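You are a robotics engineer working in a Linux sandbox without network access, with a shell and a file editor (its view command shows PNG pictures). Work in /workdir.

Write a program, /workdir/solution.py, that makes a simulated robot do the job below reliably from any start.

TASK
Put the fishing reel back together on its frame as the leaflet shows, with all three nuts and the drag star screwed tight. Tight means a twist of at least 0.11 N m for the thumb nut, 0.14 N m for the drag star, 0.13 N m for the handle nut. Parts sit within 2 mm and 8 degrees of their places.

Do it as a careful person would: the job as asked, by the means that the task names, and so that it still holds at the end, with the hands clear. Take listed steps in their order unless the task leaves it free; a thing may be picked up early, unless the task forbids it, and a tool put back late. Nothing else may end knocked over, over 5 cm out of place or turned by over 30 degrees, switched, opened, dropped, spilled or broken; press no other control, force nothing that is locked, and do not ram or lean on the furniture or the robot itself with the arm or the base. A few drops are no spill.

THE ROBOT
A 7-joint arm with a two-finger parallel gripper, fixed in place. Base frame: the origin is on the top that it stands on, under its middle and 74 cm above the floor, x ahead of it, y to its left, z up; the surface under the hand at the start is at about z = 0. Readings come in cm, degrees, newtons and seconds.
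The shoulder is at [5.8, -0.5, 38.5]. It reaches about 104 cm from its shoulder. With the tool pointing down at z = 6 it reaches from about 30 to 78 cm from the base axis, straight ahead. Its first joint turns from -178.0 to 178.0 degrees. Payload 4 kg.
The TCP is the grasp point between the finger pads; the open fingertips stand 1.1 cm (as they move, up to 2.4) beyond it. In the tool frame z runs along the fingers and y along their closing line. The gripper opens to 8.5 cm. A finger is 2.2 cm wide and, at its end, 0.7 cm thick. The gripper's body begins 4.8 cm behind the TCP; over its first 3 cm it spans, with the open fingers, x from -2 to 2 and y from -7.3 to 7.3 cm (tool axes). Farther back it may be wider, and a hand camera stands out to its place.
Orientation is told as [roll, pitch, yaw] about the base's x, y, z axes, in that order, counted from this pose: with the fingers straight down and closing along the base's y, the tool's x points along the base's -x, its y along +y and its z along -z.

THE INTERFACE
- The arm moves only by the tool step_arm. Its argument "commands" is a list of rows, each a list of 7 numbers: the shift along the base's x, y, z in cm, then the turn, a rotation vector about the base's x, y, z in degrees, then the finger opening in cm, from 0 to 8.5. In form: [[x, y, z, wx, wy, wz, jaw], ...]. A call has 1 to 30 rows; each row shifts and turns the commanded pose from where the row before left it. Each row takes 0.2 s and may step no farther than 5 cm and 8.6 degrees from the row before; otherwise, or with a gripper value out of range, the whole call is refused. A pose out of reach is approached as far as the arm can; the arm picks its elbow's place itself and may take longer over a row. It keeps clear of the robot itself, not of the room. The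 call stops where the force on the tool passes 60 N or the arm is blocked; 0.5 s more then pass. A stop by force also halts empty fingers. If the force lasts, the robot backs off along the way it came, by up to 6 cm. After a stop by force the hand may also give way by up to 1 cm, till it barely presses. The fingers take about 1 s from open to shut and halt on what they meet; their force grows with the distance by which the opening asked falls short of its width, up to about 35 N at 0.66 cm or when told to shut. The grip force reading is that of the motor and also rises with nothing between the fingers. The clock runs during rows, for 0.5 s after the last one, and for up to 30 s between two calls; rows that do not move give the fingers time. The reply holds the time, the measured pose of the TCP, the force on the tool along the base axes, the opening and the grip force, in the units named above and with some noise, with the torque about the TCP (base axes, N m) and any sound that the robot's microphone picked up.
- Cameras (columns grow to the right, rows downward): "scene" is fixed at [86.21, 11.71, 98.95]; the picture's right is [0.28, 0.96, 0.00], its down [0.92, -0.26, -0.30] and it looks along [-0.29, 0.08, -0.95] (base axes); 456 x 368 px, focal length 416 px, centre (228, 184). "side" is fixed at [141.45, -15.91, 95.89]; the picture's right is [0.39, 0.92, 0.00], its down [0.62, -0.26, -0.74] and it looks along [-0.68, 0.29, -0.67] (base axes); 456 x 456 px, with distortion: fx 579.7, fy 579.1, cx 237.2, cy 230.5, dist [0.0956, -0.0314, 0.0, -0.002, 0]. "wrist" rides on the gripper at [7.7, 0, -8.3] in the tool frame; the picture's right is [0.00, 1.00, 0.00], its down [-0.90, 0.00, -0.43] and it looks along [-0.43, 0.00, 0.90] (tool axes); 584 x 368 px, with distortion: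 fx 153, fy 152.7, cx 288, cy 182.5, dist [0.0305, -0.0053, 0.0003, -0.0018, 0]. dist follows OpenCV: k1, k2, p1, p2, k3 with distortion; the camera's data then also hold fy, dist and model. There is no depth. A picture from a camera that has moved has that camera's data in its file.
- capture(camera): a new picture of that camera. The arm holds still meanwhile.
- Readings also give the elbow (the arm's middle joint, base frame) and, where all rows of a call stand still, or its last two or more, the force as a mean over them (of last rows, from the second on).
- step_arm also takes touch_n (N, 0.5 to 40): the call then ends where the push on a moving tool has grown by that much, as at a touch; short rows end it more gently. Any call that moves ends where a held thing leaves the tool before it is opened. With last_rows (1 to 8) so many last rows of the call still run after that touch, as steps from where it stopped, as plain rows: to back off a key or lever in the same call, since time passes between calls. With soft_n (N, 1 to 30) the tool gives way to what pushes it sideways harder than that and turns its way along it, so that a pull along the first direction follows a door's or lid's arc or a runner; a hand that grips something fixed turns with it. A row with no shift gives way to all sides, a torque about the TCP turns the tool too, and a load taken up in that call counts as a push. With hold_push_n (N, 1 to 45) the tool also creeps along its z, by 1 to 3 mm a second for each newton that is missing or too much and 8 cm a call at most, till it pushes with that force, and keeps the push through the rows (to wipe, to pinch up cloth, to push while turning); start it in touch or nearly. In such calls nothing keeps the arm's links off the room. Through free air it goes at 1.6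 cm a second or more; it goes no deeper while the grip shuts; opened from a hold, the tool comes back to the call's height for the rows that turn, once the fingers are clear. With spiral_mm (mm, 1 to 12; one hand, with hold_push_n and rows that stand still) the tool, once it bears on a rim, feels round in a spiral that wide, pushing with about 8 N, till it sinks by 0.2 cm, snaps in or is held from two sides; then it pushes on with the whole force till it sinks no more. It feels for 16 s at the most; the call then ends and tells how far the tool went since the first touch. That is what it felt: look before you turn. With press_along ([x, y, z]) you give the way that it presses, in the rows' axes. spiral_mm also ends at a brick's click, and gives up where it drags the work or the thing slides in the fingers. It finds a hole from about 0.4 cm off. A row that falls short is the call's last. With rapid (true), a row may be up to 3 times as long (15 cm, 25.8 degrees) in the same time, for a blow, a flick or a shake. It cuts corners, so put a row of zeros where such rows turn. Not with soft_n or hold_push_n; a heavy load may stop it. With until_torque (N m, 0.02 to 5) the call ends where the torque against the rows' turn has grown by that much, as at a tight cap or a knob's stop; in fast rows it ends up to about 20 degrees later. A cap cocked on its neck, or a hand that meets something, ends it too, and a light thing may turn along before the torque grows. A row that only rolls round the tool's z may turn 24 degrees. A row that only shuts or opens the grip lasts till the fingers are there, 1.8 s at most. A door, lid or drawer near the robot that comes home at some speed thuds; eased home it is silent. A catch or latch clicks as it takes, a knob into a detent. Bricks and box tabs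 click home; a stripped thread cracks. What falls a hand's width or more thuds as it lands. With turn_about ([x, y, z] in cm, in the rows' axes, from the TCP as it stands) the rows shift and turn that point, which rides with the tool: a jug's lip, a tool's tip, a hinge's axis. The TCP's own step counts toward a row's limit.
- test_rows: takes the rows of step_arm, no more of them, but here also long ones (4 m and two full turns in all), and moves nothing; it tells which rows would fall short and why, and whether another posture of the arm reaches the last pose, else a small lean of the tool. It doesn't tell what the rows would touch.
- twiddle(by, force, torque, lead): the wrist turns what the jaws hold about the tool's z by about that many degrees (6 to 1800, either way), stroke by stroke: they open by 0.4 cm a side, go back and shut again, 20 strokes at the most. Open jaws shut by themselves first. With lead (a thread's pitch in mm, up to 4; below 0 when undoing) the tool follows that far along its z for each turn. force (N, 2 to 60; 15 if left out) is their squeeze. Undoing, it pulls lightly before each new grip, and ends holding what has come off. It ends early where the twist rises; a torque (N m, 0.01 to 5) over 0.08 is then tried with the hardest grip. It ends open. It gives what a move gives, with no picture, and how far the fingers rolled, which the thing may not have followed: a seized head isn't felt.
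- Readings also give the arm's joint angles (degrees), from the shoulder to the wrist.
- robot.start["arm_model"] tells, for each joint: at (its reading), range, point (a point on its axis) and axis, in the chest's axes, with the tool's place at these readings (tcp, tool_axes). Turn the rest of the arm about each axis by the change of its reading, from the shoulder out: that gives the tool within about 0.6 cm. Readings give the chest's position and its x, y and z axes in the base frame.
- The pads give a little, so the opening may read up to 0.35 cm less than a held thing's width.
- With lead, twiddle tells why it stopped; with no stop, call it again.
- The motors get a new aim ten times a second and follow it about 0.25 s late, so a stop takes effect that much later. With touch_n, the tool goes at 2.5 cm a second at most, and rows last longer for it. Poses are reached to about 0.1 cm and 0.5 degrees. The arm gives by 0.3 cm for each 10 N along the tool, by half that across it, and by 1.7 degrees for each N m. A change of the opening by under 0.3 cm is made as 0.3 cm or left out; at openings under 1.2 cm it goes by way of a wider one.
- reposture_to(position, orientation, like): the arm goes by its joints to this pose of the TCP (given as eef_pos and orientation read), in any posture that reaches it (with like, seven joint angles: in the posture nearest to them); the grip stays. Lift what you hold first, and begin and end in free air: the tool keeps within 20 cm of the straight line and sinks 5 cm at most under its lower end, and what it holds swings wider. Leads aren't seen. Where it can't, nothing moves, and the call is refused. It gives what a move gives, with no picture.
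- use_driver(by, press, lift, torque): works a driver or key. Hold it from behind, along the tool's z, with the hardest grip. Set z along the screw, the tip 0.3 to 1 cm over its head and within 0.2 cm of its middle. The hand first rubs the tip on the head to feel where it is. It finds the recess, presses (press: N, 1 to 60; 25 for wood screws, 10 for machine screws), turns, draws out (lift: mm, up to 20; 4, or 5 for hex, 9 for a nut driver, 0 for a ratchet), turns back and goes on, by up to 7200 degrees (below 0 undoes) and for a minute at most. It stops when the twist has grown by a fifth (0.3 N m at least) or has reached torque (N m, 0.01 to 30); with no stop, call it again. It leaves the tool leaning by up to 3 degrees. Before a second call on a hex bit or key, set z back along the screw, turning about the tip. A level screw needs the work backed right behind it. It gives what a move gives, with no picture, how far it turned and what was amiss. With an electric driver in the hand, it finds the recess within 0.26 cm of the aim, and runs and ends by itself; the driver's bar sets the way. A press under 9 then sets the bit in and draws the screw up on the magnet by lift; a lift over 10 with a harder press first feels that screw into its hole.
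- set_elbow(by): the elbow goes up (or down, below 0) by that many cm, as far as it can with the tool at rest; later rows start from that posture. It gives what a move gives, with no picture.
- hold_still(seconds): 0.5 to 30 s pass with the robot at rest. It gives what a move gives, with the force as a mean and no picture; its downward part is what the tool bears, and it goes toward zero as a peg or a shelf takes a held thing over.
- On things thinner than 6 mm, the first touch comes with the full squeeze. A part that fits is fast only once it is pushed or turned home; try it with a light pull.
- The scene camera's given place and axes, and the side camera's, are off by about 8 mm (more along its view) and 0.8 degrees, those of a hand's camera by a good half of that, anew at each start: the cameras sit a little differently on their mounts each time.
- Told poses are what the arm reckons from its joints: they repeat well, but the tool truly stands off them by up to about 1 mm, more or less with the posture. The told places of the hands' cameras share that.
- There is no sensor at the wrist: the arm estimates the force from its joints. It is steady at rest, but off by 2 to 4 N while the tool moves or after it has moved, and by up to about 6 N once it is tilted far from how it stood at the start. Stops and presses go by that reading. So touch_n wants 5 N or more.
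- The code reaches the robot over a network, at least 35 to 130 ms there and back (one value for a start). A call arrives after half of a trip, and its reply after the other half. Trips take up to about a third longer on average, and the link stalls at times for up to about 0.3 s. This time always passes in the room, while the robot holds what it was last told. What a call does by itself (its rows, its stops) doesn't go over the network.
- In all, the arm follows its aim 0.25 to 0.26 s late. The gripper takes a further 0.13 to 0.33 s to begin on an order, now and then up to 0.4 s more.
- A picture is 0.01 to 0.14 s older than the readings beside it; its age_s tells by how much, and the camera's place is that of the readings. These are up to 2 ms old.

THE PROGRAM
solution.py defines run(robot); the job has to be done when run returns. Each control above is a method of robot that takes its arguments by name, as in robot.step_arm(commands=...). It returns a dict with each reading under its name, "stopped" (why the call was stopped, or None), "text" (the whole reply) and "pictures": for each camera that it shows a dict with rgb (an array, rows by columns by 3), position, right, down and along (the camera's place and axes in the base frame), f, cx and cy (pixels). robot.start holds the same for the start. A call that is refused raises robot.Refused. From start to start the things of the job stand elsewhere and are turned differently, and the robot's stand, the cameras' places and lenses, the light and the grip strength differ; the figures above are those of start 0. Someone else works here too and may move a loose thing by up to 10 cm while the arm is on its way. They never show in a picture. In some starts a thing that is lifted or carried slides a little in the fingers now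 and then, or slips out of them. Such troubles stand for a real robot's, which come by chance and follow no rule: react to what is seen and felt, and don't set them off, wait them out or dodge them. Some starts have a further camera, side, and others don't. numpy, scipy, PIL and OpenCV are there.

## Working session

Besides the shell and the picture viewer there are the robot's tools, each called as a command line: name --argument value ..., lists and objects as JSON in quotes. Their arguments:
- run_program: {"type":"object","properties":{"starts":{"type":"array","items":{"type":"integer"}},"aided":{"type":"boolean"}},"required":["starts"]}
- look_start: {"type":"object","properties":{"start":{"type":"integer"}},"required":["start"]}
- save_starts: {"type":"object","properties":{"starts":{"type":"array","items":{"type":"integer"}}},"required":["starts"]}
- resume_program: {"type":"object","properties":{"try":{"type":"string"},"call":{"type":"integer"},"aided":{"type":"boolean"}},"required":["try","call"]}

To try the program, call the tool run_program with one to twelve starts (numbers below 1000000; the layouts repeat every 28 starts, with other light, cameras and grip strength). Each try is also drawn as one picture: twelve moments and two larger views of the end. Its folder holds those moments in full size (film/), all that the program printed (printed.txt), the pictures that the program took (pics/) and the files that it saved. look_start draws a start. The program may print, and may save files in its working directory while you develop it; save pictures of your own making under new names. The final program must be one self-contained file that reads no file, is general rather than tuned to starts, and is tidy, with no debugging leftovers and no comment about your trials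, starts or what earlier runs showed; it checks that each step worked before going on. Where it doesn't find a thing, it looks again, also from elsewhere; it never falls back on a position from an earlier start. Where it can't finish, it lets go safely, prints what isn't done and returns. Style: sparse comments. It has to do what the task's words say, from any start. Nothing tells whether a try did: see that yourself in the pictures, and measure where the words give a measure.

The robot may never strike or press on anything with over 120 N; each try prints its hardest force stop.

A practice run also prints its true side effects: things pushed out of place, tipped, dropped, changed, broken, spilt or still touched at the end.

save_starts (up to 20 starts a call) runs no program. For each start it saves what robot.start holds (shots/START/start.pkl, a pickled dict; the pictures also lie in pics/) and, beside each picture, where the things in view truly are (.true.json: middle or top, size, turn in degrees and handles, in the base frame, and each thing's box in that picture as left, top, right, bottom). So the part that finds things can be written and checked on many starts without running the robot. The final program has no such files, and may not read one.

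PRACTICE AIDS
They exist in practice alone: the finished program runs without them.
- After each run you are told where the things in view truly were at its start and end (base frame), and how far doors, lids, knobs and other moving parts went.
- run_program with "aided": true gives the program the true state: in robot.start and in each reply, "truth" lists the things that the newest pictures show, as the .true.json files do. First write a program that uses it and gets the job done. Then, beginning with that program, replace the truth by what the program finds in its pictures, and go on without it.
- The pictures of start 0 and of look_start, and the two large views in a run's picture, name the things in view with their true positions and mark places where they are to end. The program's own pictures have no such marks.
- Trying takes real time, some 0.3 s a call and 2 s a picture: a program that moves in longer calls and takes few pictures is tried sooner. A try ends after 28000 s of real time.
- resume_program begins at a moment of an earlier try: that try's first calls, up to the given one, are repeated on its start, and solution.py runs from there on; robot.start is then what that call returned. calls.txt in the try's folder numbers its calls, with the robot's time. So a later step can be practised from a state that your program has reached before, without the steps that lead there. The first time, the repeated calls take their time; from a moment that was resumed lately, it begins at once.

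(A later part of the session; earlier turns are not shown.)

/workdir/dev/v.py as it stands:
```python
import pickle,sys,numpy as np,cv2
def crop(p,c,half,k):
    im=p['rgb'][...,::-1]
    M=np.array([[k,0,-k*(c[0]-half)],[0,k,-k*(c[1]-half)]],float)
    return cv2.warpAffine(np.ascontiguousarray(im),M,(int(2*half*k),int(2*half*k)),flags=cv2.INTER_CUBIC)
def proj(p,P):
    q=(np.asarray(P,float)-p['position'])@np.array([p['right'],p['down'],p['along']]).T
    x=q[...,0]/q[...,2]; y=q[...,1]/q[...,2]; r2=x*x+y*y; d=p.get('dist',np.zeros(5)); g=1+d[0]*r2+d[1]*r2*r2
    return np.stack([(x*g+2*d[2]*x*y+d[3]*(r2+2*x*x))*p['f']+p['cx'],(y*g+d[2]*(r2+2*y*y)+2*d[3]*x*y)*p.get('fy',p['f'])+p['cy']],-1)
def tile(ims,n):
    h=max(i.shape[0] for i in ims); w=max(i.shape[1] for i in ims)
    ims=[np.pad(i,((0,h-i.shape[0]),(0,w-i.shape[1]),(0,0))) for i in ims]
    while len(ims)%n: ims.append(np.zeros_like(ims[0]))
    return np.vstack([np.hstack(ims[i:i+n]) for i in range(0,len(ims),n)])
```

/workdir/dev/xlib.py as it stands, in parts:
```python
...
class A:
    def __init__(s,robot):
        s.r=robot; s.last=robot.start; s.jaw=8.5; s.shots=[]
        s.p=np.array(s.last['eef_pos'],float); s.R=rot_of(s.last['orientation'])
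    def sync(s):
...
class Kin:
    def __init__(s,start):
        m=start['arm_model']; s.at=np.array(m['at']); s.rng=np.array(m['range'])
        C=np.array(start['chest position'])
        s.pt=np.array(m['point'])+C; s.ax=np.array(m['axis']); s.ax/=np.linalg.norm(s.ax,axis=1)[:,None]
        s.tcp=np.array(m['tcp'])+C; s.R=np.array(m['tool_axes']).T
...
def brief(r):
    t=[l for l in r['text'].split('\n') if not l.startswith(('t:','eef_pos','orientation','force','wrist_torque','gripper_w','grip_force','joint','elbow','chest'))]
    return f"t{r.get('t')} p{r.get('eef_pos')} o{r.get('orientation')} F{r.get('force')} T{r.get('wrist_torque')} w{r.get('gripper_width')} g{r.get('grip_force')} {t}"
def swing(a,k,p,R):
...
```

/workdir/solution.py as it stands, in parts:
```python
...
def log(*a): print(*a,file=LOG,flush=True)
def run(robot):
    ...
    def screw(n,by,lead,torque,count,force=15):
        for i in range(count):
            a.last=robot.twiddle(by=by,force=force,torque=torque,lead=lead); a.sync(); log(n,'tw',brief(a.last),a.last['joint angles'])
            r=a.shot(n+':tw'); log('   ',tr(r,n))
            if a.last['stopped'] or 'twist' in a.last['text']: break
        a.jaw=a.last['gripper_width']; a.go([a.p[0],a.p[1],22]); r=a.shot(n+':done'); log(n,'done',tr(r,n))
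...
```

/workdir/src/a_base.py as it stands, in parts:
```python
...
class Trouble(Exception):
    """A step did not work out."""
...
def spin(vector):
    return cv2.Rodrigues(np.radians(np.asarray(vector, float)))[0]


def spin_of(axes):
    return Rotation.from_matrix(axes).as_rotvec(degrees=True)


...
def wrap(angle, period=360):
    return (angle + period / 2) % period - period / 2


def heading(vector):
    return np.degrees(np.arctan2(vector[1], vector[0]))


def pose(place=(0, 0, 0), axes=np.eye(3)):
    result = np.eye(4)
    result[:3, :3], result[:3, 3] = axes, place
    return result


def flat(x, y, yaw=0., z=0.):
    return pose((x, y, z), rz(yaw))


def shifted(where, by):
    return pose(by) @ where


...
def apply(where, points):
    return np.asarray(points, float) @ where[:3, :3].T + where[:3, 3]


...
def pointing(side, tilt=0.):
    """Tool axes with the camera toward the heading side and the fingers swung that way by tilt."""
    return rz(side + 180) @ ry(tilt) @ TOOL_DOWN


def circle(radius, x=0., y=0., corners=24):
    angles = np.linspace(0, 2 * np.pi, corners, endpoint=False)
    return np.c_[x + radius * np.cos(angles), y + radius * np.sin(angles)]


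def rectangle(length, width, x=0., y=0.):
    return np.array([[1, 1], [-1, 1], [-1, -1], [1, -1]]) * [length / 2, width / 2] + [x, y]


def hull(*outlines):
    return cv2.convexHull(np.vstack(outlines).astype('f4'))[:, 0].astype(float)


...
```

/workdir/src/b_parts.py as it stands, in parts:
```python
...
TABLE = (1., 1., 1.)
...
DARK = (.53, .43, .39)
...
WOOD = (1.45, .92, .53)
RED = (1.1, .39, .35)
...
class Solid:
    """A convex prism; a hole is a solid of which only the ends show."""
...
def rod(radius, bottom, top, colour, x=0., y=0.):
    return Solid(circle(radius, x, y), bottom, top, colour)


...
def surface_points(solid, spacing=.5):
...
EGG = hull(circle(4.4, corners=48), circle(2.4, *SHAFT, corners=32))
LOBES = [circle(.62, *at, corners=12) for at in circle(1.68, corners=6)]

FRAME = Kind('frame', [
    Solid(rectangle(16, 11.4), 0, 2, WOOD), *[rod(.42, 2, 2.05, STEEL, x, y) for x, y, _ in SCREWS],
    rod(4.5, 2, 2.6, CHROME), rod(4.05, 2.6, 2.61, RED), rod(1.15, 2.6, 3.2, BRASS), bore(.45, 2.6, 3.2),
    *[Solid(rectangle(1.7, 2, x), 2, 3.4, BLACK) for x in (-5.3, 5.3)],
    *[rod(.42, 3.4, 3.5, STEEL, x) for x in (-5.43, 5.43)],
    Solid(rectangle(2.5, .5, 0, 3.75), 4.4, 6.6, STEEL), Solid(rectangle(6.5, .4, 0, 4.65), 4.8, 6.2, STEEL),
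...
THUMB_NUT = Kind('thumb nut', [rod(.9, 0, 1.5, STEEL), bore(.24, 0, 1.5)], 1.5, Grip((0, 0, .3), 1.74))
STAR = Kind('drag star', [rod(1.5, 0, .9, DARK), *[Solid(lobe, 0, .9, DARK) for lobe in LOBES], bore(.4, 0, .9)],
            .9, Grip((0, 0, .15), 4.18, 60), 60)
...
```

View /workdir/pics/m.png

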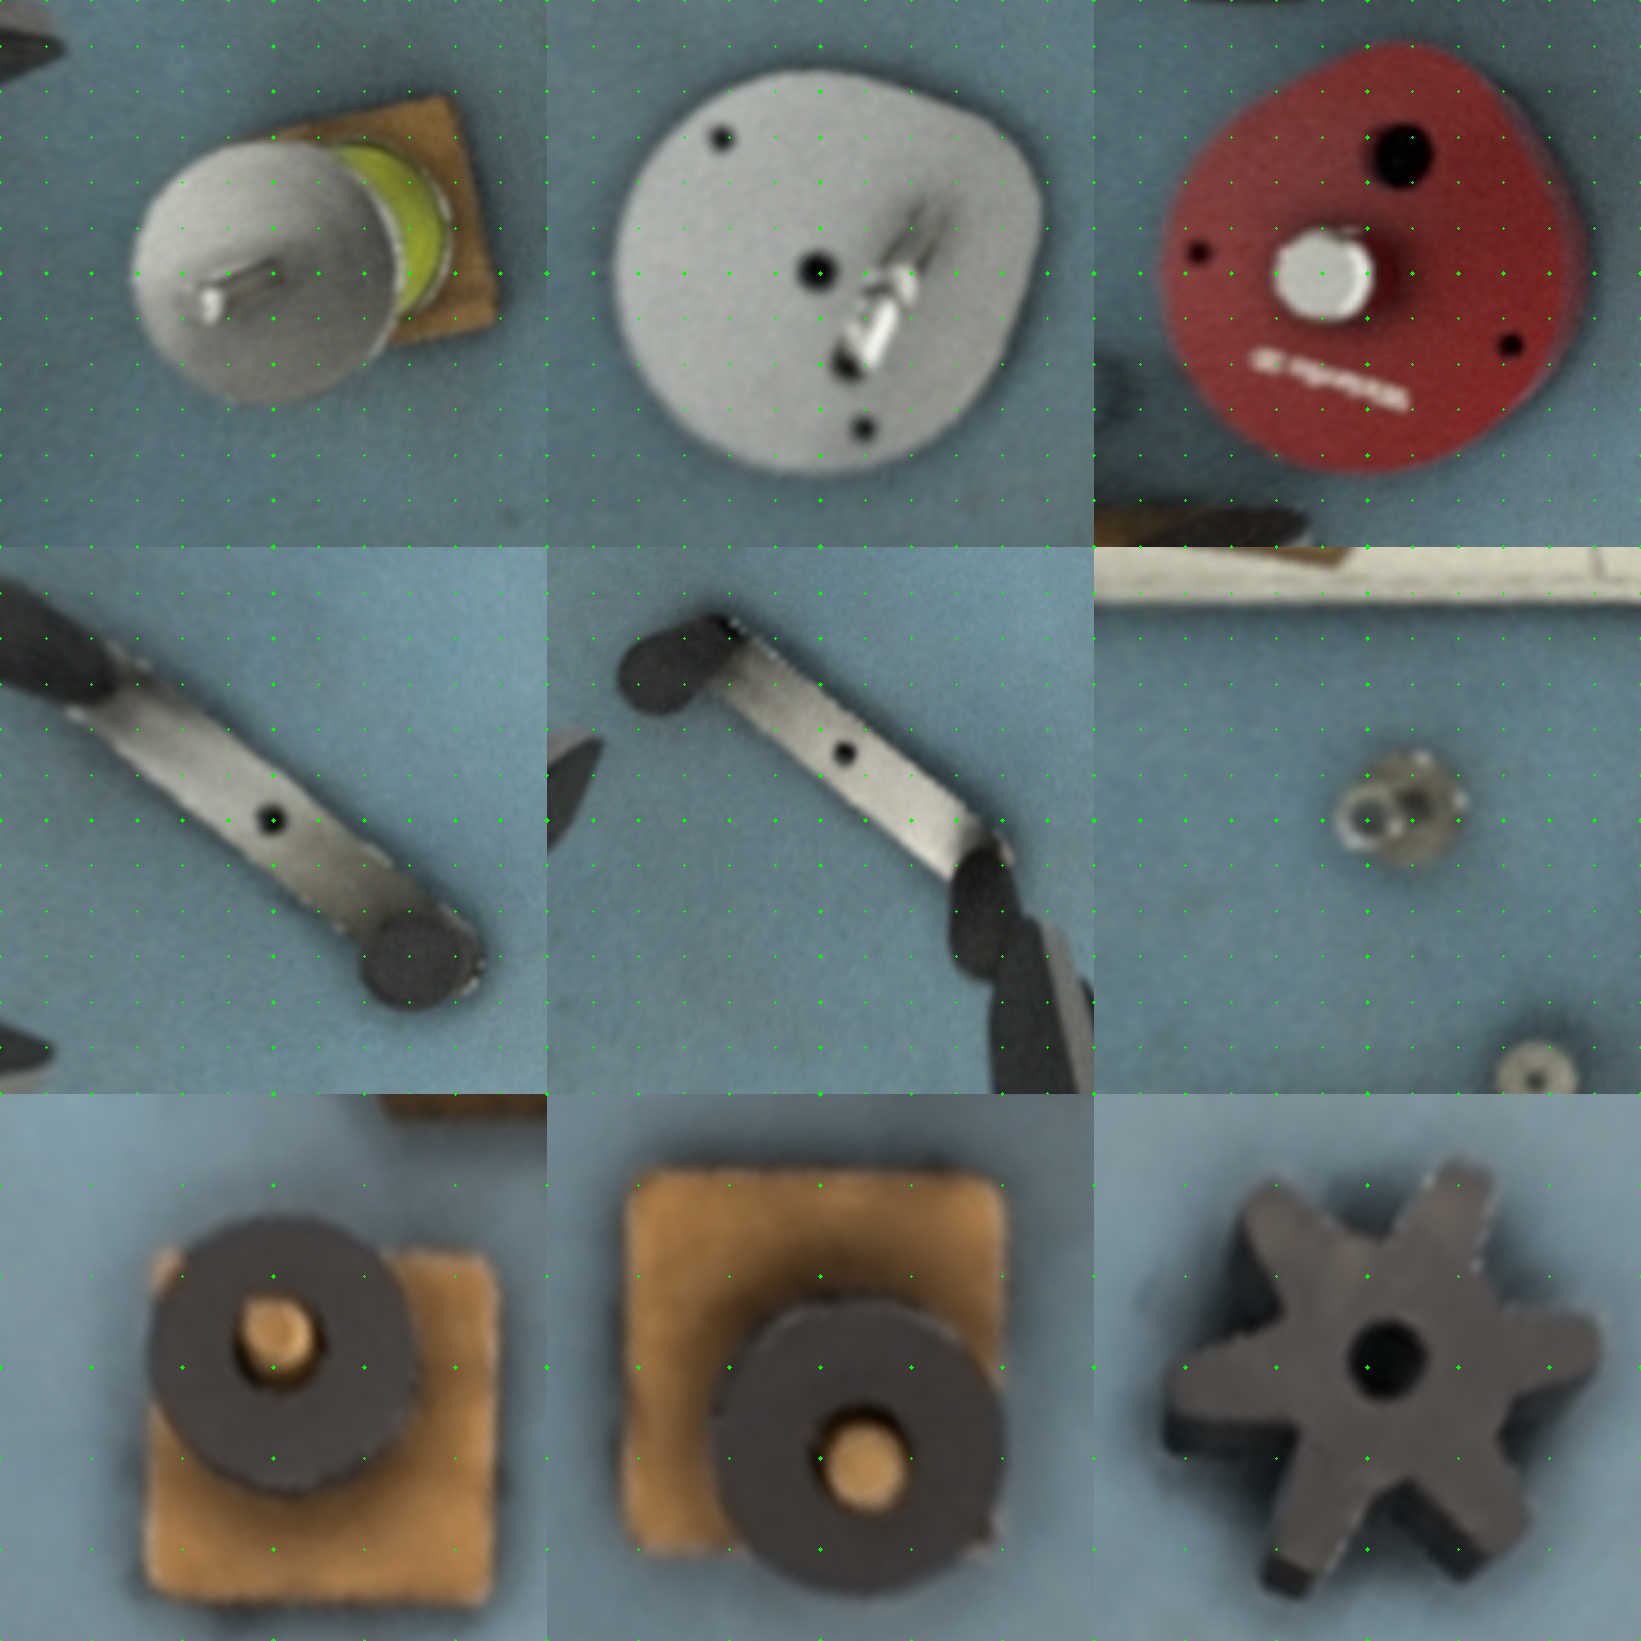

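```bash
cd /workdir; python - <<'E'
s=open('src/b_parts.py').read()
s=s.replace("LOBES = [circle(.62, *at, corners=12) for at in circle(1.68, corners=6)]","LOBES = [hull(circle(.56, *at * 1.05, corners=12), circle(.34, *at * 1.98, corners=12)) for at in circle(1, corners=6)]")
s=s.replace("rod(1.5, 0, .9, DARK)","rod(1.3, 0, .9, DARK)")
open('src/b_parts.py','w').write(s)
E
cat > src/c_arm.py <<'E'
# ---------------------------------------------------------------- the arm

CAMERA = np.array([7.7, 0., -8.3])
HIGHEST_SWING = 78      # beyond this turn of the first joint the upper arm nears the stand's pole
STAND = np.vstack([
    surface_points(Solid(rectangle(21, 34.5, 1.5, 4.75), 7, 10, DARK), 1.),
    [(x, y, z) for x in np.arange(-3, 12, 1.5) for y in np.arange(-12, 22, 1.5) for z in (7, 10)],
    *[surface_points(solid, 1.) for solid in
      (rod(11, 0, 7, DARK), rod(4.8, 10, 30, DARK, 6), rod(3.2, 10, 70, DARK, -5.5, 17.5))]])


def fingertip(opening):
    """How far the fingertips stand beyond the TCP."""
    return np.sqrt(5.75 ** 2 - (opening / 2 - .55) ** 2) - 3.3


def hand_boxes(opening):
    """The hand as boxes in tool axes, each a low and a high corner; the two pads come first."""
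    tip, half = fingertip(opening), opening / 2
    pad = np.array([(-1.1, half, tip - 3.75), (1.1, half + .75, tip)])
    link = np.array([(-1.8, half + .1, tip - 7.2), (1.8, half + 3.2, tip - 3.7)])
    return np.array([
        pad, np.sort(pad * [1, -1, 1], 0), link, np.sort(link * [1, -1, 1], 0),
        [(-2, -7.3, -9), (2, 7.3, -4.8)], [(-4.4, -4.4, -31), (4.4, 4.4, -7.8)],
        [(-6.7, -2.3, -12), (0, 2.3, -6.3)], [(0, -2.3, -12), (10.2, 2.3, -6.8)],
        [(0, -4.7, -19), (9.2, 4.7, -14)]])


def corners(box):
    return np.array(list(itertools.product(*np.transpose(box))))


def segment_gap(points, a, b):
    share = np.clip((points - a) @ (b - a) / np.dot(b - a, b - a), 0, 1)
    return np.linalg.norm(points - a - share[:, None] * (b - a), axis=1).min()


class Arm:
    def __init__(self, robot):
        self.robot = robot
        model = robot.start['arm_model']
        points = np.array(model['point']) + robot.start['chest position']
        tcp = np.array(model['tcp']) + robot.start['chest position']
        self.shoulder = np.r_[points[0, :2], points[1, 2]]
        self.links = np.linalg.norm(np.diff([points[1], points[3], points[5], tcp], axis=0), axis=1)
        self.limits = np.array(model['range'], float) + [4, -4]
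        self.obstacles = STAND
        self.floor = 0.
        self.load = None
        self.note(robot.start)
        self.aim, self.jaw = self.tool, min(self.width, 8.5)

    def note(self, reply):
        self.reply = reply
        axes = Rotation.from_euler('xyz', reply['orientation'], degrees=True).as_matrix() @ TOOL_DOWN
        self.tool = pose(reply['eef_pos'], axes)
        self.joints = np.array(reply['joint angles'], float)
        self.width = reply['gripper_width']
        return reply

    def bearing(self, place):
        return heading(place[:2] - self.shoulder[:2])

    def distance(self, place):
        return np.linalg.norm(place[:2] - self.shoulder[:2])

    def skeleton(self, joints):
        """The elbow, the wrist and the tool's pose at these joint angles."""
        upper = rz(joints[0]) @ ry(joints[1])
        fore = upper @ rz(-joints[2]) @ ry(joints[3])
        axes = fore @ rz(-joints[4]) @ ry(joints[5]) @ rz(180 - joints[6])
        elbow = self.shoulder + self.links[0] * upper[:, 2]
        wrist = elbow + self.links[1] * fore[:, 2]
        return elbow, wrist, pose(wrist + self.links[2] * axes[:, 2], axes)

    def solve(self, goal):
        """Joint angles for a tool pose, the elbow as high as the pole allows; None if out of reach."""
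        upper_arm, forearm, hand = self.links
        span = goal[:3, 3] - hand * goal[:3, 2] - self.shoulder
        length = np.linalg.norm(span)
        if not 26 < length < upper_arm + forearm - .7:
            return None
        along = span / length
        above = UP - along[2] * along
        above /= np.linalg.norm(above)
        lean = np.arccos((upper_arm ** 2 + length ** 2 - forearm ** 2) / (2 * upper_arm * length))
        for swivel in range(0, 75, 4):
            arm = np.cos(lean) * along + np.sin(lean) * spin(along * swivel) @ above
            first = heading(span) + wrap(heading(arm) - heading(span), 180)
            if first <= HIGHEST_SWING:
                break
        second = np.degrees(np.arctan2(arm @ rz(first)[:, 0], arm[2]))
        upper = rz(first) @ ry(second)
        fore = (span - upper_arm * arm) @ upper / forearm
        third, fourth = -heading(fore), np.degrees(np.arccos(np.clip(fore[2], -1, 1)))
        rest = (upper @ rz(-third) @ ry(fourth)).T @ goal[:3, :3]
        fifth = -wrap(heading(rest[:, 2]), 180)
        rest = rz(fifth) @ rest
        sixth = np.degrees(np.arctan2(rest[0, 2], rest[2, 2]))
        seventh = wrap(180 - heading((ry(-sixth) @ rest)[:, 0]))
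        joints = np.array([first, second, third, fourth, fifth, sixth, seventh])
        fits = (joints > self.limits[:, 0]).all() and (joints < self.limits[:, 1]).all()
        return joints if fits and first <= HIGHEST_SWING and (abs(sixth) > 10 or abs(fifth) < 20) else None

    def clearance(self, tool, opening=None, load=None, obstacles=None, elbow=None):
        """The least gap between the obstacles and the hand, the box of what it holds and the forearm."""
        boxes = hand_boxes(self.jaw if opening is None else opening)
        points = self.obstacles if obstacles is None else obstacles
        lowest = tool[2, 3] + np.minimum(boxes[:, 0] * tool[2, :3], boxes[:, 1] * tool[2, :3]).sum(1)
        gap = min(lowest[2:].min(), lowest.min() - self.floor if self.floor else 9.)
        if load is not None:
            boxes = np.vstack([boxes, [load]])
        local = (points - tool[:3, 3]) @ tool[:3, :3]
        local = local[(abs(local[:, :2]) < 16).all(1) & (local[:, 2] < 16), None]
        if len(local):
            outside = np.maximum(boxes[:, 0] - local, local - boxes[:, 1])
            gaps = np.linalg.norm(np.maximum(outside, 0), axis=2) + np.minimum(outside.max(2), 0)
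            gap = min(gap, gaps.min())
        if elbow is not None:
            wrist = tool[:3, 3] - self.links[2] * tool[:3, 2]
            gap = min(gap, segment_gap(points, wrist, elbow) - 6, wrist[2] - 6)
        return gap

    def free(self, tool, margin, **hand):
        joints = self.solve(tool)
        return joints is not None and self.clearance(tool, elbow=self.skeleton(joints)[0], **hand) >= margin

    def rows(self, start, goal, pace):
        shift, turn = goal[:3, 3] - start[:3, 3], spin_of(goal[:3, :3] @ start[:3, :3].T)
        count = max(1, int(np.ceil(max(np.linalg.norm(shift) / pace, np.linalg.norm(turn) / 8))))
        return [[*map(float, np.r_[shift, turn] / count), float(self.jaw)] for _ in range(count)]

    def send(self, rows, goal, **options):
        """Runs the rows and tells whether they came to their end."""
        for first in range(0, len(rows), 30):
            if self.note(self.robot.step_arm(commands=rows[first:first + 30], **options))['stopped']:
                self.aim = self.tool
                return False
        self.aim = goal
        return True

    def move(self, goal, pace=4., **options):
        return self.send(self.rows(self.aim, goal, pace), goal, **options)

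    def settle(self, goal, pace=2.):
        """Moves to the goal and takes out what the readings still differ by."""
        self.move(goal, pace)
        for _ in range(3):
            miss = goal[:3, 3] - self.tool[:3, 3]
            if np.linalg.norm(miss[:2]) < .035 and abs(miss[2]) < .08:
                break
            self.aim = shifted(goal, -miss)
            self.move(goal)

    def grip(self, opening):
        self.jaw = float(np.clip(opening, 0, 8.5))
        self.note(self.robot.step_arm(commands=[[0, 0, 0, 0, 0, 0, self.jaw]]))
        return self.width

    def sweep(self, start, end):
        count = int(abs(end - start).max() / 3) + 2
        return [self.skeleton(start + share * (end - start)) for share in np.linspace(0, 1, count)]

    def exits(self, tool, hand):
        """Poses straight above or behind this one that it reaches unhindered, with their joint angles."""
        found, margin = [(0, tool, self.solve(tool))], min(self.clearance(tool, **hand) - .3, .5)
        for way in [UP] + [-tool[:3, 2]] * int(tool[2, 2] > -.99):
            for length in range(1, 33):
                spot = shifted(tool, way * length)
                if not self.free(spot, margin, **hand):
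                    break
                if length % 3 == 0:
                    found.append((length, spot, self.solve(spot)))
        return [f for f in found if f[2] is not None and self.clearance(f[1], **hand) >= 1.5]

    def route(self, goal, hand):
        """Where to leave the straight way out, and the postures to swing through from there."""
        ways = sorted(itertools.product(self.exits(self.aim, hand), self.exits(goal, hand)),
                      key=lambda pair: pair[0][0] + pair[1][0])
        for detour in (False, True):
            for (_, out, start), (_, into, end) in ways:
                legs = [(into, end)]
                if detour:
                    bearing = (self.bearing(out[:3, 3]) + self.bearing(into[:3, 3])) / 2
                    via = pose(self.shoulder + rz(bearing) @ (45, 0, 0), pointing(bearing))
                    legs.insert(0, (via, self.solve(via)))
                postures = [start] + [joints for _, joints in legs]
                if all(self.clearance(tool, elbow=elbow, **hand) >= 1.5
                       for a, b in zip(postures, postures[1:]) for elbow, _, tool in self.sweep(a, b)):
                    return out, legs
        raise Trouble('no clear way for the arm')

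    def swing(self, goal, joints):
        """Goes by the joints to a posture."""
        angles = Rotation.from_matrix(goal[:3, :3] @ TOOL_DOWN).as_euler('xyz', degrees=True)
        try:
            self.note(self.robot.reposture_to(position=goal[:3, 3].tolist(), orientation=angles.tolist(),
                                              like=joints.tolist()))
            self.aim = self.tool if self.reply['stopped'] else goal
        except self.robot.Refused:
            start = self.solve(self.aim)
            path = [self.aim] + [tool for _, _, tool in self.sweep(self.joints if start is None else start, joints)[2::2]]
            self.send([row for a, b in zip(path, path[1:] + [goal]) for row in self.rows(a, b, 4.5)], goal)
            if abs(self.joints[2] - joints[2]) > 20:
                self.note(self.robot.set_elbow(by=20))
        if np.linalg.norm(self.tool[:3, 3] - goal[:3, 3]) > 1:
            raise Trouble('the arm fell short of its goal')

    def travel(self, goal):
        """Goes through free air to a pose, round what is known to be in the way."""
        out, legs = self.route(goal, dict(opening=min(self.width, 8.5), load=self.load))
        if not np.allclose(out, self.aim):
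            self.move(out)
        for spot, joints in legs:
            self.swing(spot, joints)
        if not np.allclose(goal, self.aim) and not self.move(goal):
            raise Trouble('the arm met something on its way')

E
cat > src/d_view.py <<'E'
# ---------------------------------------------------------------- pictures

def table_colour(rgb):
    r, g, b = (rgb[::2, ::2].reshape(-1, 3) + 1.).T
    blue = (b > 1.13 * r) & (g > 1.05 * r) & (b > .95 * g) & (b > 60)
    return np.median(np.c_[r, g, b][blue] if blue.sum() > 200 else np.c_[r, g, b], 0)


def shades(colour):
    """Lightness, warmth and greenness, all zero on the table."""
    r, g, b = np.moveaxis(np.log(np.maximum(colour, 0) + .03) - .03, -1, 0)
    return np.stack([(r + g + b) / 3, r - b, g - (r + b) / 2], -1)


def likeness(shade, colour, spread):
    return np.exp(-.5 * (((shade - shades(np.array(colour))) / spread) ** 2).sum(-1)).astype('f4')


class View:
    """A picture with its camera; mount corrects the told place and turn, in the camera's own axes."""

    def __init__(self, picture, mount=np.zeros(6), tool=None, opening=8.5):
        self.colour = (picture['rgb'] / table_colour(picture['rgb'])).astype('f4')
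        self.focal = np.array([picture['f'], picture.get('fy', picture['f'])])
        self.centre = np.array([picture['cx'], picture['cy']])
        self.lens = np.r_[picture.get('dist', ()), np.zeros(5)][:5]
        axes = Rotation.from_matrix(np.transpose([picture['right'], picture['down'], picture['along']]))
        self.told = pose(picture['position'], axes.as_matrix())
        self.tool, self.opening = tool, opening
        self.correct(mount)

    def correct(self, mount):
        self.camera = self.told @ pose(mount[:3], spin(mount[3:]))
        self.place = self.camera[:3, 3]
        return self

    def project(self, points):
        local = (np.asarray(points, float) - self.place) @ self.camera[:3, :3]
        x, y = np.moveaxis(np.clip(local[..., :2] / np.maximum(local[..., 2:], 1e-3), -9, 9), -1, 0)
        k1, k2, p1, p2, k3 = self.lens
        r2 = np.minimum(x * x + y * y, 6.)
        gain = 1 + r2 * (k1 + r2 * (k2 + r2 * k3))
        bent = [x * gain + 2 * p1 * x * y + p2 * (r2 + 2 * x * x), y * gain + p1 * (r2 + 2 * y * y) + 2 * p2 * x * y]
        return np.stack(bent, -1) * self.focal + self.centre

    def sample(self, image, points):
        pixels = self.project(points).astype('f4')
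        return cv2.remap(image, pixels[..., 0], pixels[..., 1], cv2.INTER_LINEAR)

    def scale(self, point):
        """Pixels to a centimetre at that point."""
        return self.focal[0] / max((point - self.place) @ self.camera[:3, 2], 1.)

    def cover(self, mask, points, value=0):
        cv2.fillConvexPoly(mask, cv2.convexHull(self.project(points).round().astype('i4')), value)

    def unhidden(self, border=3):
        """One where the hand is not in the way."""
        mask = np.ones(self.colour.shape[:2], 'f4')
        if self.tool is not None:
            for box in hand_boxes(self.opening)[:5]:
                self.cover(mask, apply(self.tool, corners(box)))
        return cv2.erode(mask, np.ones((2 * border + 1,) * 2, 'u1'))


def grid(middle, half, step, z):
    steps = np.arange(-round(half / step), round(half / step) + 1) * step
    x, y = np.meshgrid(middle[0] + steps, middle[1] + steps)
    return np.dstack([x, y, np.full_like(x, z)])


def spot_frame(view, middle, half):
    """The likeliest place of the frame, a red disc on a wooden board on the table, and its score."""
    places = grid(middle, half, .5, FRAME.face)
    shade = shades(view.sample(view.colour, places))
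    wood, red = likeness(shade, WOOD, (.5, .25, .1)), likeness(shade, RED, (.5, .35, .2))
    table = likeness(shade, TABLE, (.55, .12, .06))
    best = 0., None
    for yaw in range(0, 180, 6):
        x, y, _ = np.moveaxis(grid((0, 0), 11, .5, 0) @ rz(yaw), -1, 0)
        radius, beyond = np.hypot(x, y), np.maximum(abs(x) - 8, abs(y) - 5.7)
        zones = [(wood, (beyond < -.4) & (radius > 5)), (red, (radius < 3.8) & (radius > 1.3)),
                 (table, (beyond > .6) & (beyond < 2))]
        score = np.prod([cv2.filter2D(image, -1, (zone / zone.sum()).astype('f4')) for image, zone in zones], 0)
        if score.max() > best[0]:
            best = score.max(), flat(*places.reshape(-1, 3)[score.argmax(), :2], yaw)
    return best

E
cat > dev/load.py <<'E'
import sys,pickle,json,time,glob,os
for f in sorted(glob.glob('/workdir/src/[a-y]_*.py')): exec(compile(open(f).read(),f,'exec'))
sys.path.insert(0,'/workdir/dev')
from v import tile
np.set_printoptions(precision=3,suppress=True,linewidth=180)
def start(i): return pickle.load(open(f'/workdir/shots/{i}/start.pkl','rb'))
class Fake:
    def __init__(s,i): s.start=start(i)
def tool_of(r): return pose(r['eef_pos'],Rotation.from_euler('xyz',r['orientation'],degrees=True).as_matrix()@TOOL_DOWN)
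def bgr(c): return np.ascontiguousarray(np.clip(c*np.array([112,138,148]),0,255).astype('u1')[...,::-1])
def zoom(v,c,half,k,img=None):
    im=bgr(v.colour if img is None else img); M=np.array([[k,0,-k*(c[0]-half)],[0,k,-k*(c[1]-half)]],float)
    return cv2.warpAffine(im,M,(int(2*half*k),int(2*half*k)),flags=cv2.INTER_CUBIC),lambda uv:((uv-(np.array(c)-half))*k)
def poly(im,pts,col=(0,255,0)): cv2.polylines(im,[(np.asarray(pts)*16).round().astype('i4')],True,col,1,cv2.LINE_AA,4)
E
cat > /tmp/a.py <<'E'
exec(open('/workdir/dev/load.py').read())
ims=[]
for i in (0,6,7,8,10,15,18,21,27):
    r=Fake(i); a=Arm(r)
    e,w,t=a.skeleton(a.joints); q=a.solve(a.tool); 
    print(a.links,t[:3,3]-a.tool[:3,3],spin_of(t[:3,:3]@a.tool[:3,:3].T),q,a.skeleton(q)[2][:3,3]-a.tool[:3,3],spin_of(a.skeleton(q)[2][:3,:3]@a.tool[:3,:3].T))
    v=View(r.start['pictures']['side' if i<11 else 'scene']); im,f=zoom(v,v.project(a.tool[:3,3]+[0,0,10]),80,3.5)
    for b in hand_boxes(8.5): poly(im,hull(f(v.project(apply(a.tool,corners(b))))))
    ims.append(im)
cv2.imwrite('pics/m.png',tile(ims,3))
for az in (70,85,100,110):
    p=a.shoulder*[1,1,0]+rz(az)@(40,0,3); print(az,a.solve(pose(p,pointing(az))))
E
python /tmp/a.py
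```

```text
Traceback (most recent call last):
  File "/tmp/a.py", line 6, in <module>
    print(a.links,t[:3,3]-a.tool[:3,3],spin_of(t[:3,:3]@a.tool[:3,:3].T),q,a.skeleton(q)[2][:3,3]-a.tool[:3,3],spin_of(a.skeleton(q)[2][:3,:3]@a.tool[:3,:3].T))
                                                                           ~~~~~~~~~~^^^
  File "/workdir/src/c_arm.py", line 69, in skeleton
    upper = rz(joints[0]) @ ry(joints[1])
               ~~~~~~^^^
TypeError: 'NoneType' object is not subscriptable
```

View /workdir/pics/m.png

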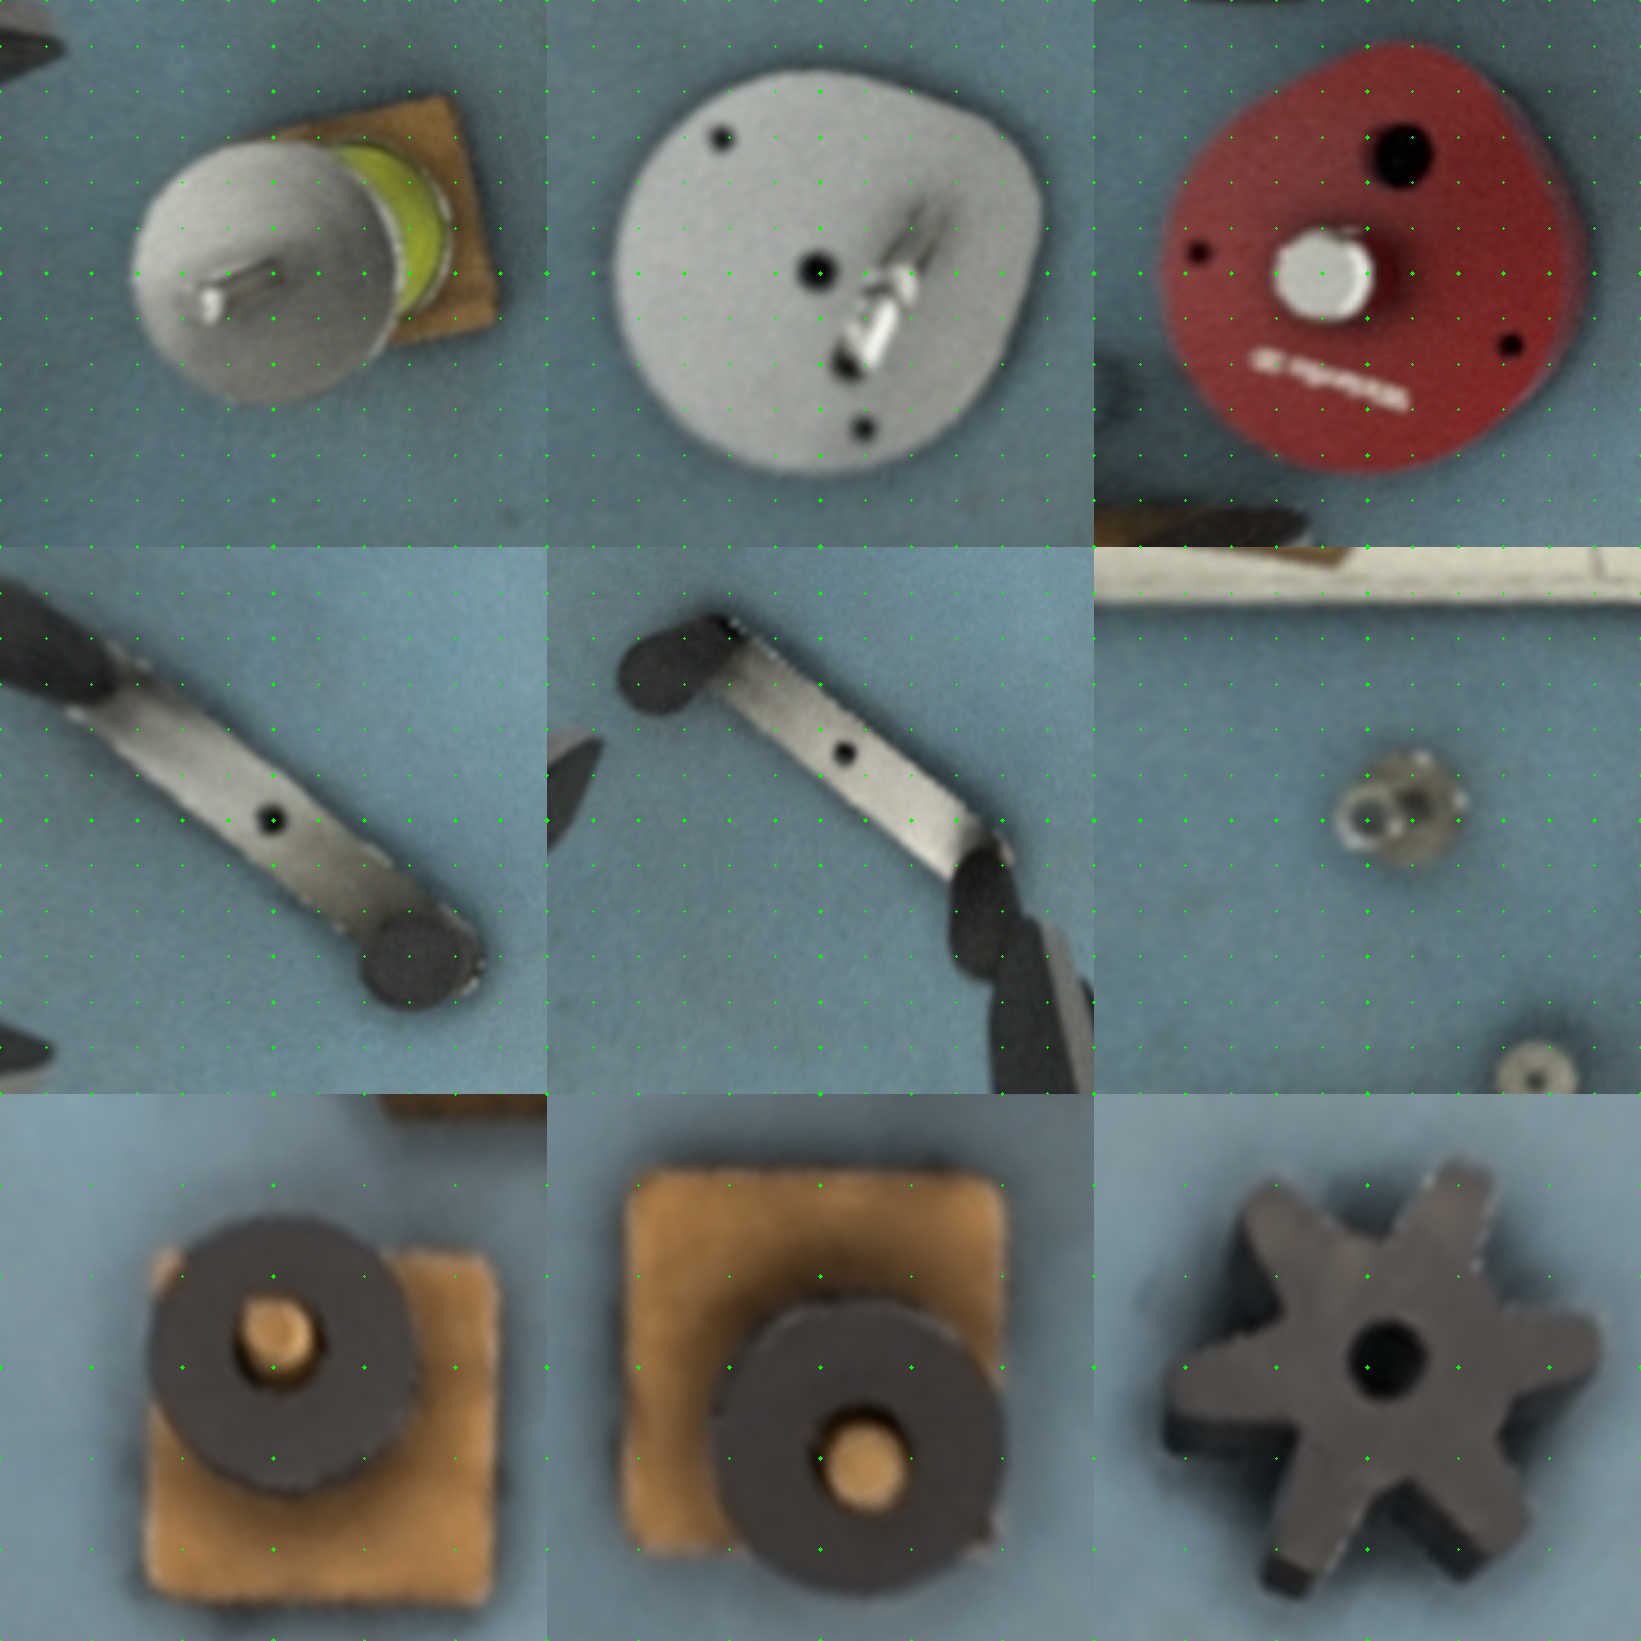

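```bash
cd /workdir; rm pics/m.png; python - <<'E'
s=open('src/c_arm.py').read()
s=s.replace('''    def solve(self, goal):
        """Joint angles for a tool pose, the elbow as high as the pole allows; None if out of reach."""''','''    def solve(self, goal, strict=True):
        """Joint angles for a tool pose, the elbow as high as the pole allows; None if out of reach."""''')
s=s.replace('''        return joints if fits and first <= HIGHEST_SWING and (abs(sixth) > 10 or abs(fifth) < 20) else None''','''        fits = fits and first <= HIGHEST_SWING and (abs(sixth) > 10 or abs(fifth) < 20)
        return joints if fits or not strict else None''')
a=s.index('    def free(self'); b=s.index('    def rows(self')
s=s[:a]+'''    def free(self, tool, margin, strict=True, **hand):
        joints = self.solve(tool, strict)
        return joints is not None and self.clearance(tool, elbow=self.skeleton(joints)[0], **hand) >= margin

'''+s[b:]
a=s.index('    def exits(self'); b=s.index('    def swing(self')
s=s[:a]+'''    def exits(self, tool, joints, hand):
        """Poses straight above or behind this one that it reaches unhindered, with their joint angles."""
        found, margin = [(0, tool, joints)], min(self.clearance(tool, **hand) - .3, .5)
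        for way in [UP] + [-tool[:3, 2]] * int(tool[2, 2] > -.99):
            for length in range(1, 33):
                spot = shifted(tool, way * length)
                if not self.free(spot, margin, strict=False, **hand):
                    break
                if length % 3 == 0:
                    found.append((length, spot, joints + wrap(self.solve(spot, False) - joints)))
        return [f for f in found if self.clearance(f[1], **hand) >= 1.5]

    def route(self, goal, hand):
        """How far and where to go straight out, and the postures to swing through from there."""
        ways = itertools.product(self.exits(self.aim, self.joints, hand), self.exits(goal, self.solve(goal), hand))
        ways = sorted(ways, key=lambda pair: pair[0][0] + pair[1][0])
        for detour in (False, True):
            for (length, out, start), (_, into, end) in ways:
                legs = [(into, end)]
                if detour:
                    bearing = (self.bearing(out[:3, 3]) + self.bearing(into[:3, 3])) / 2
                    via = pose(self.shoulder + rz(bearing) @ (45, 0, 0), pointing(bearing))
                    legs.insert(0, (via, self.solve(via)))
                postures = [start] + [joints for _, joints in legs]
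                if all(self.clearance(tool, elbow=elbow, **hand) >= 1.5
                       for a, b in zip(postures, postures[1:]) for elbow, _, tool in self.sweep(a, b)):
                    return length, out, legs
        raise Trouble('no clear way for the arm')

'''+s[b:]
s=s.replace('''            start = self.solve(self.aim)
            path = [self.aim] + [tool for _, _, tool in self.sweep(self.joints if start is None else start, joints)[2::2]]
''','''            path = [self.aim] + [tool for _, _, tool in self.sweep(self.joints, joints)[2:-1:2]]
''')
s=s.replace('''        out, legs = self.route(goal, dict(opening=min(self.width, 8.5), load=self.load))
        if not np.allclose(out, self.aim):
            self.move(out)
''','''        for _ in range(4):
            length, out, legs = self.route(goal, dict(opening=min(self.width, 8.5), load=self.load))
            if not length:
                break
            self.move(out)
''')
open('src/c_arm.py','w').write(s)
E
sed -i 's/q=a.solve(a.tool)/q=a.solve(a.tool,False)/' /tmp/a.py; python /tmp/a.py
```

```text
[42.08  31.443 30.95 ] [ 0.999  0.074 -0.648] [ 0.08   0.043 -0.019] [  3.68   26.396  -0.     79.709   0.007  73.795 176.318] [0. 0. 0.] [ 0.  0. -0.]
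[42.082 31.449 30.95 ] [ 1.394  0.008 -0.807] [0.008 0.024 0.054] [  3.472  17.857   0.     97.956  -0.111  64.18  176.476] [ 0.  0. -0.] [ 0. -0. -0.]
[42.086 31.441 30.95 ] [ 0.997  0.088 -0.646] [ 0.076 -0.09  -0.007] [  8.966  28.109   0.     86.538   0.091  65.467 170.996] [-0. -0.  0.] [-0. -0. -0.]
[42.083 31.452 30.95 ] [ 0.515  0.206 -0.217] [ 0.024 -0.088  0.046] [ 31.126  26.36   -0.     78.407  -0.     75.232 148.874] [-0. -0.  0.] [-0.  0. -0.]
[42.079 31.436 30.95 ] [-0.855 -0.115  0.364] [-0.003  0.029  0.018] [  -5.435   20.937    0.      93.072   -0.12    65.901 -174.216] [-0.  0. -0.] [ 0.  0. -0.]
[42.08  31.445 30.95 ] [ 1.041 -0.027 -0.688] [ 0.019 -0.038  0.055] [  3.383  26.02    0.     82.743  -0.105  71.231 176.651] [0. 0. 0.] [ 0. -0. -0.]
[42.085 31.44  30.95 ] [ 0.888  0.106 -0.388] [0.038 0.043 0.035] [ 18.028  16.719   0.     96.244  -0.103  67.006 161.812] [0. 0. 0.] [-0.  0.  0.]
[42.084 31.432 30.95 ] [-1.061 -0.109  0.417] [-0.022  0.057 -0.031] [ -11.228   17.343    0.      88.859   -0.      73.798 -168.672] [0. 0. 0.] [0. 0. 0.]
[42.095 31.445 30.95 ] [ 1.522  0.022 -0.81 ] [ 0.003 -0.075 -0.015] [  0.901  15.725  -0.     92.031  -0.     72.244 179.099] [ 0. -0.  0.] [ 0. -0. -0.]
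70 [ 70.     51.621  -0.    115.515  -0.     12.865   0.   ]
85 [ 77.859  52.117 -10.091 115.515  32.218  15.034 -30.421]
100 [ 76.866  57.393 -33.627 115.515  68.455  30.102 -62.053]
110 [ 77.263  64.896 -49.665 115.515  79.301  44.626 -68.944]
```

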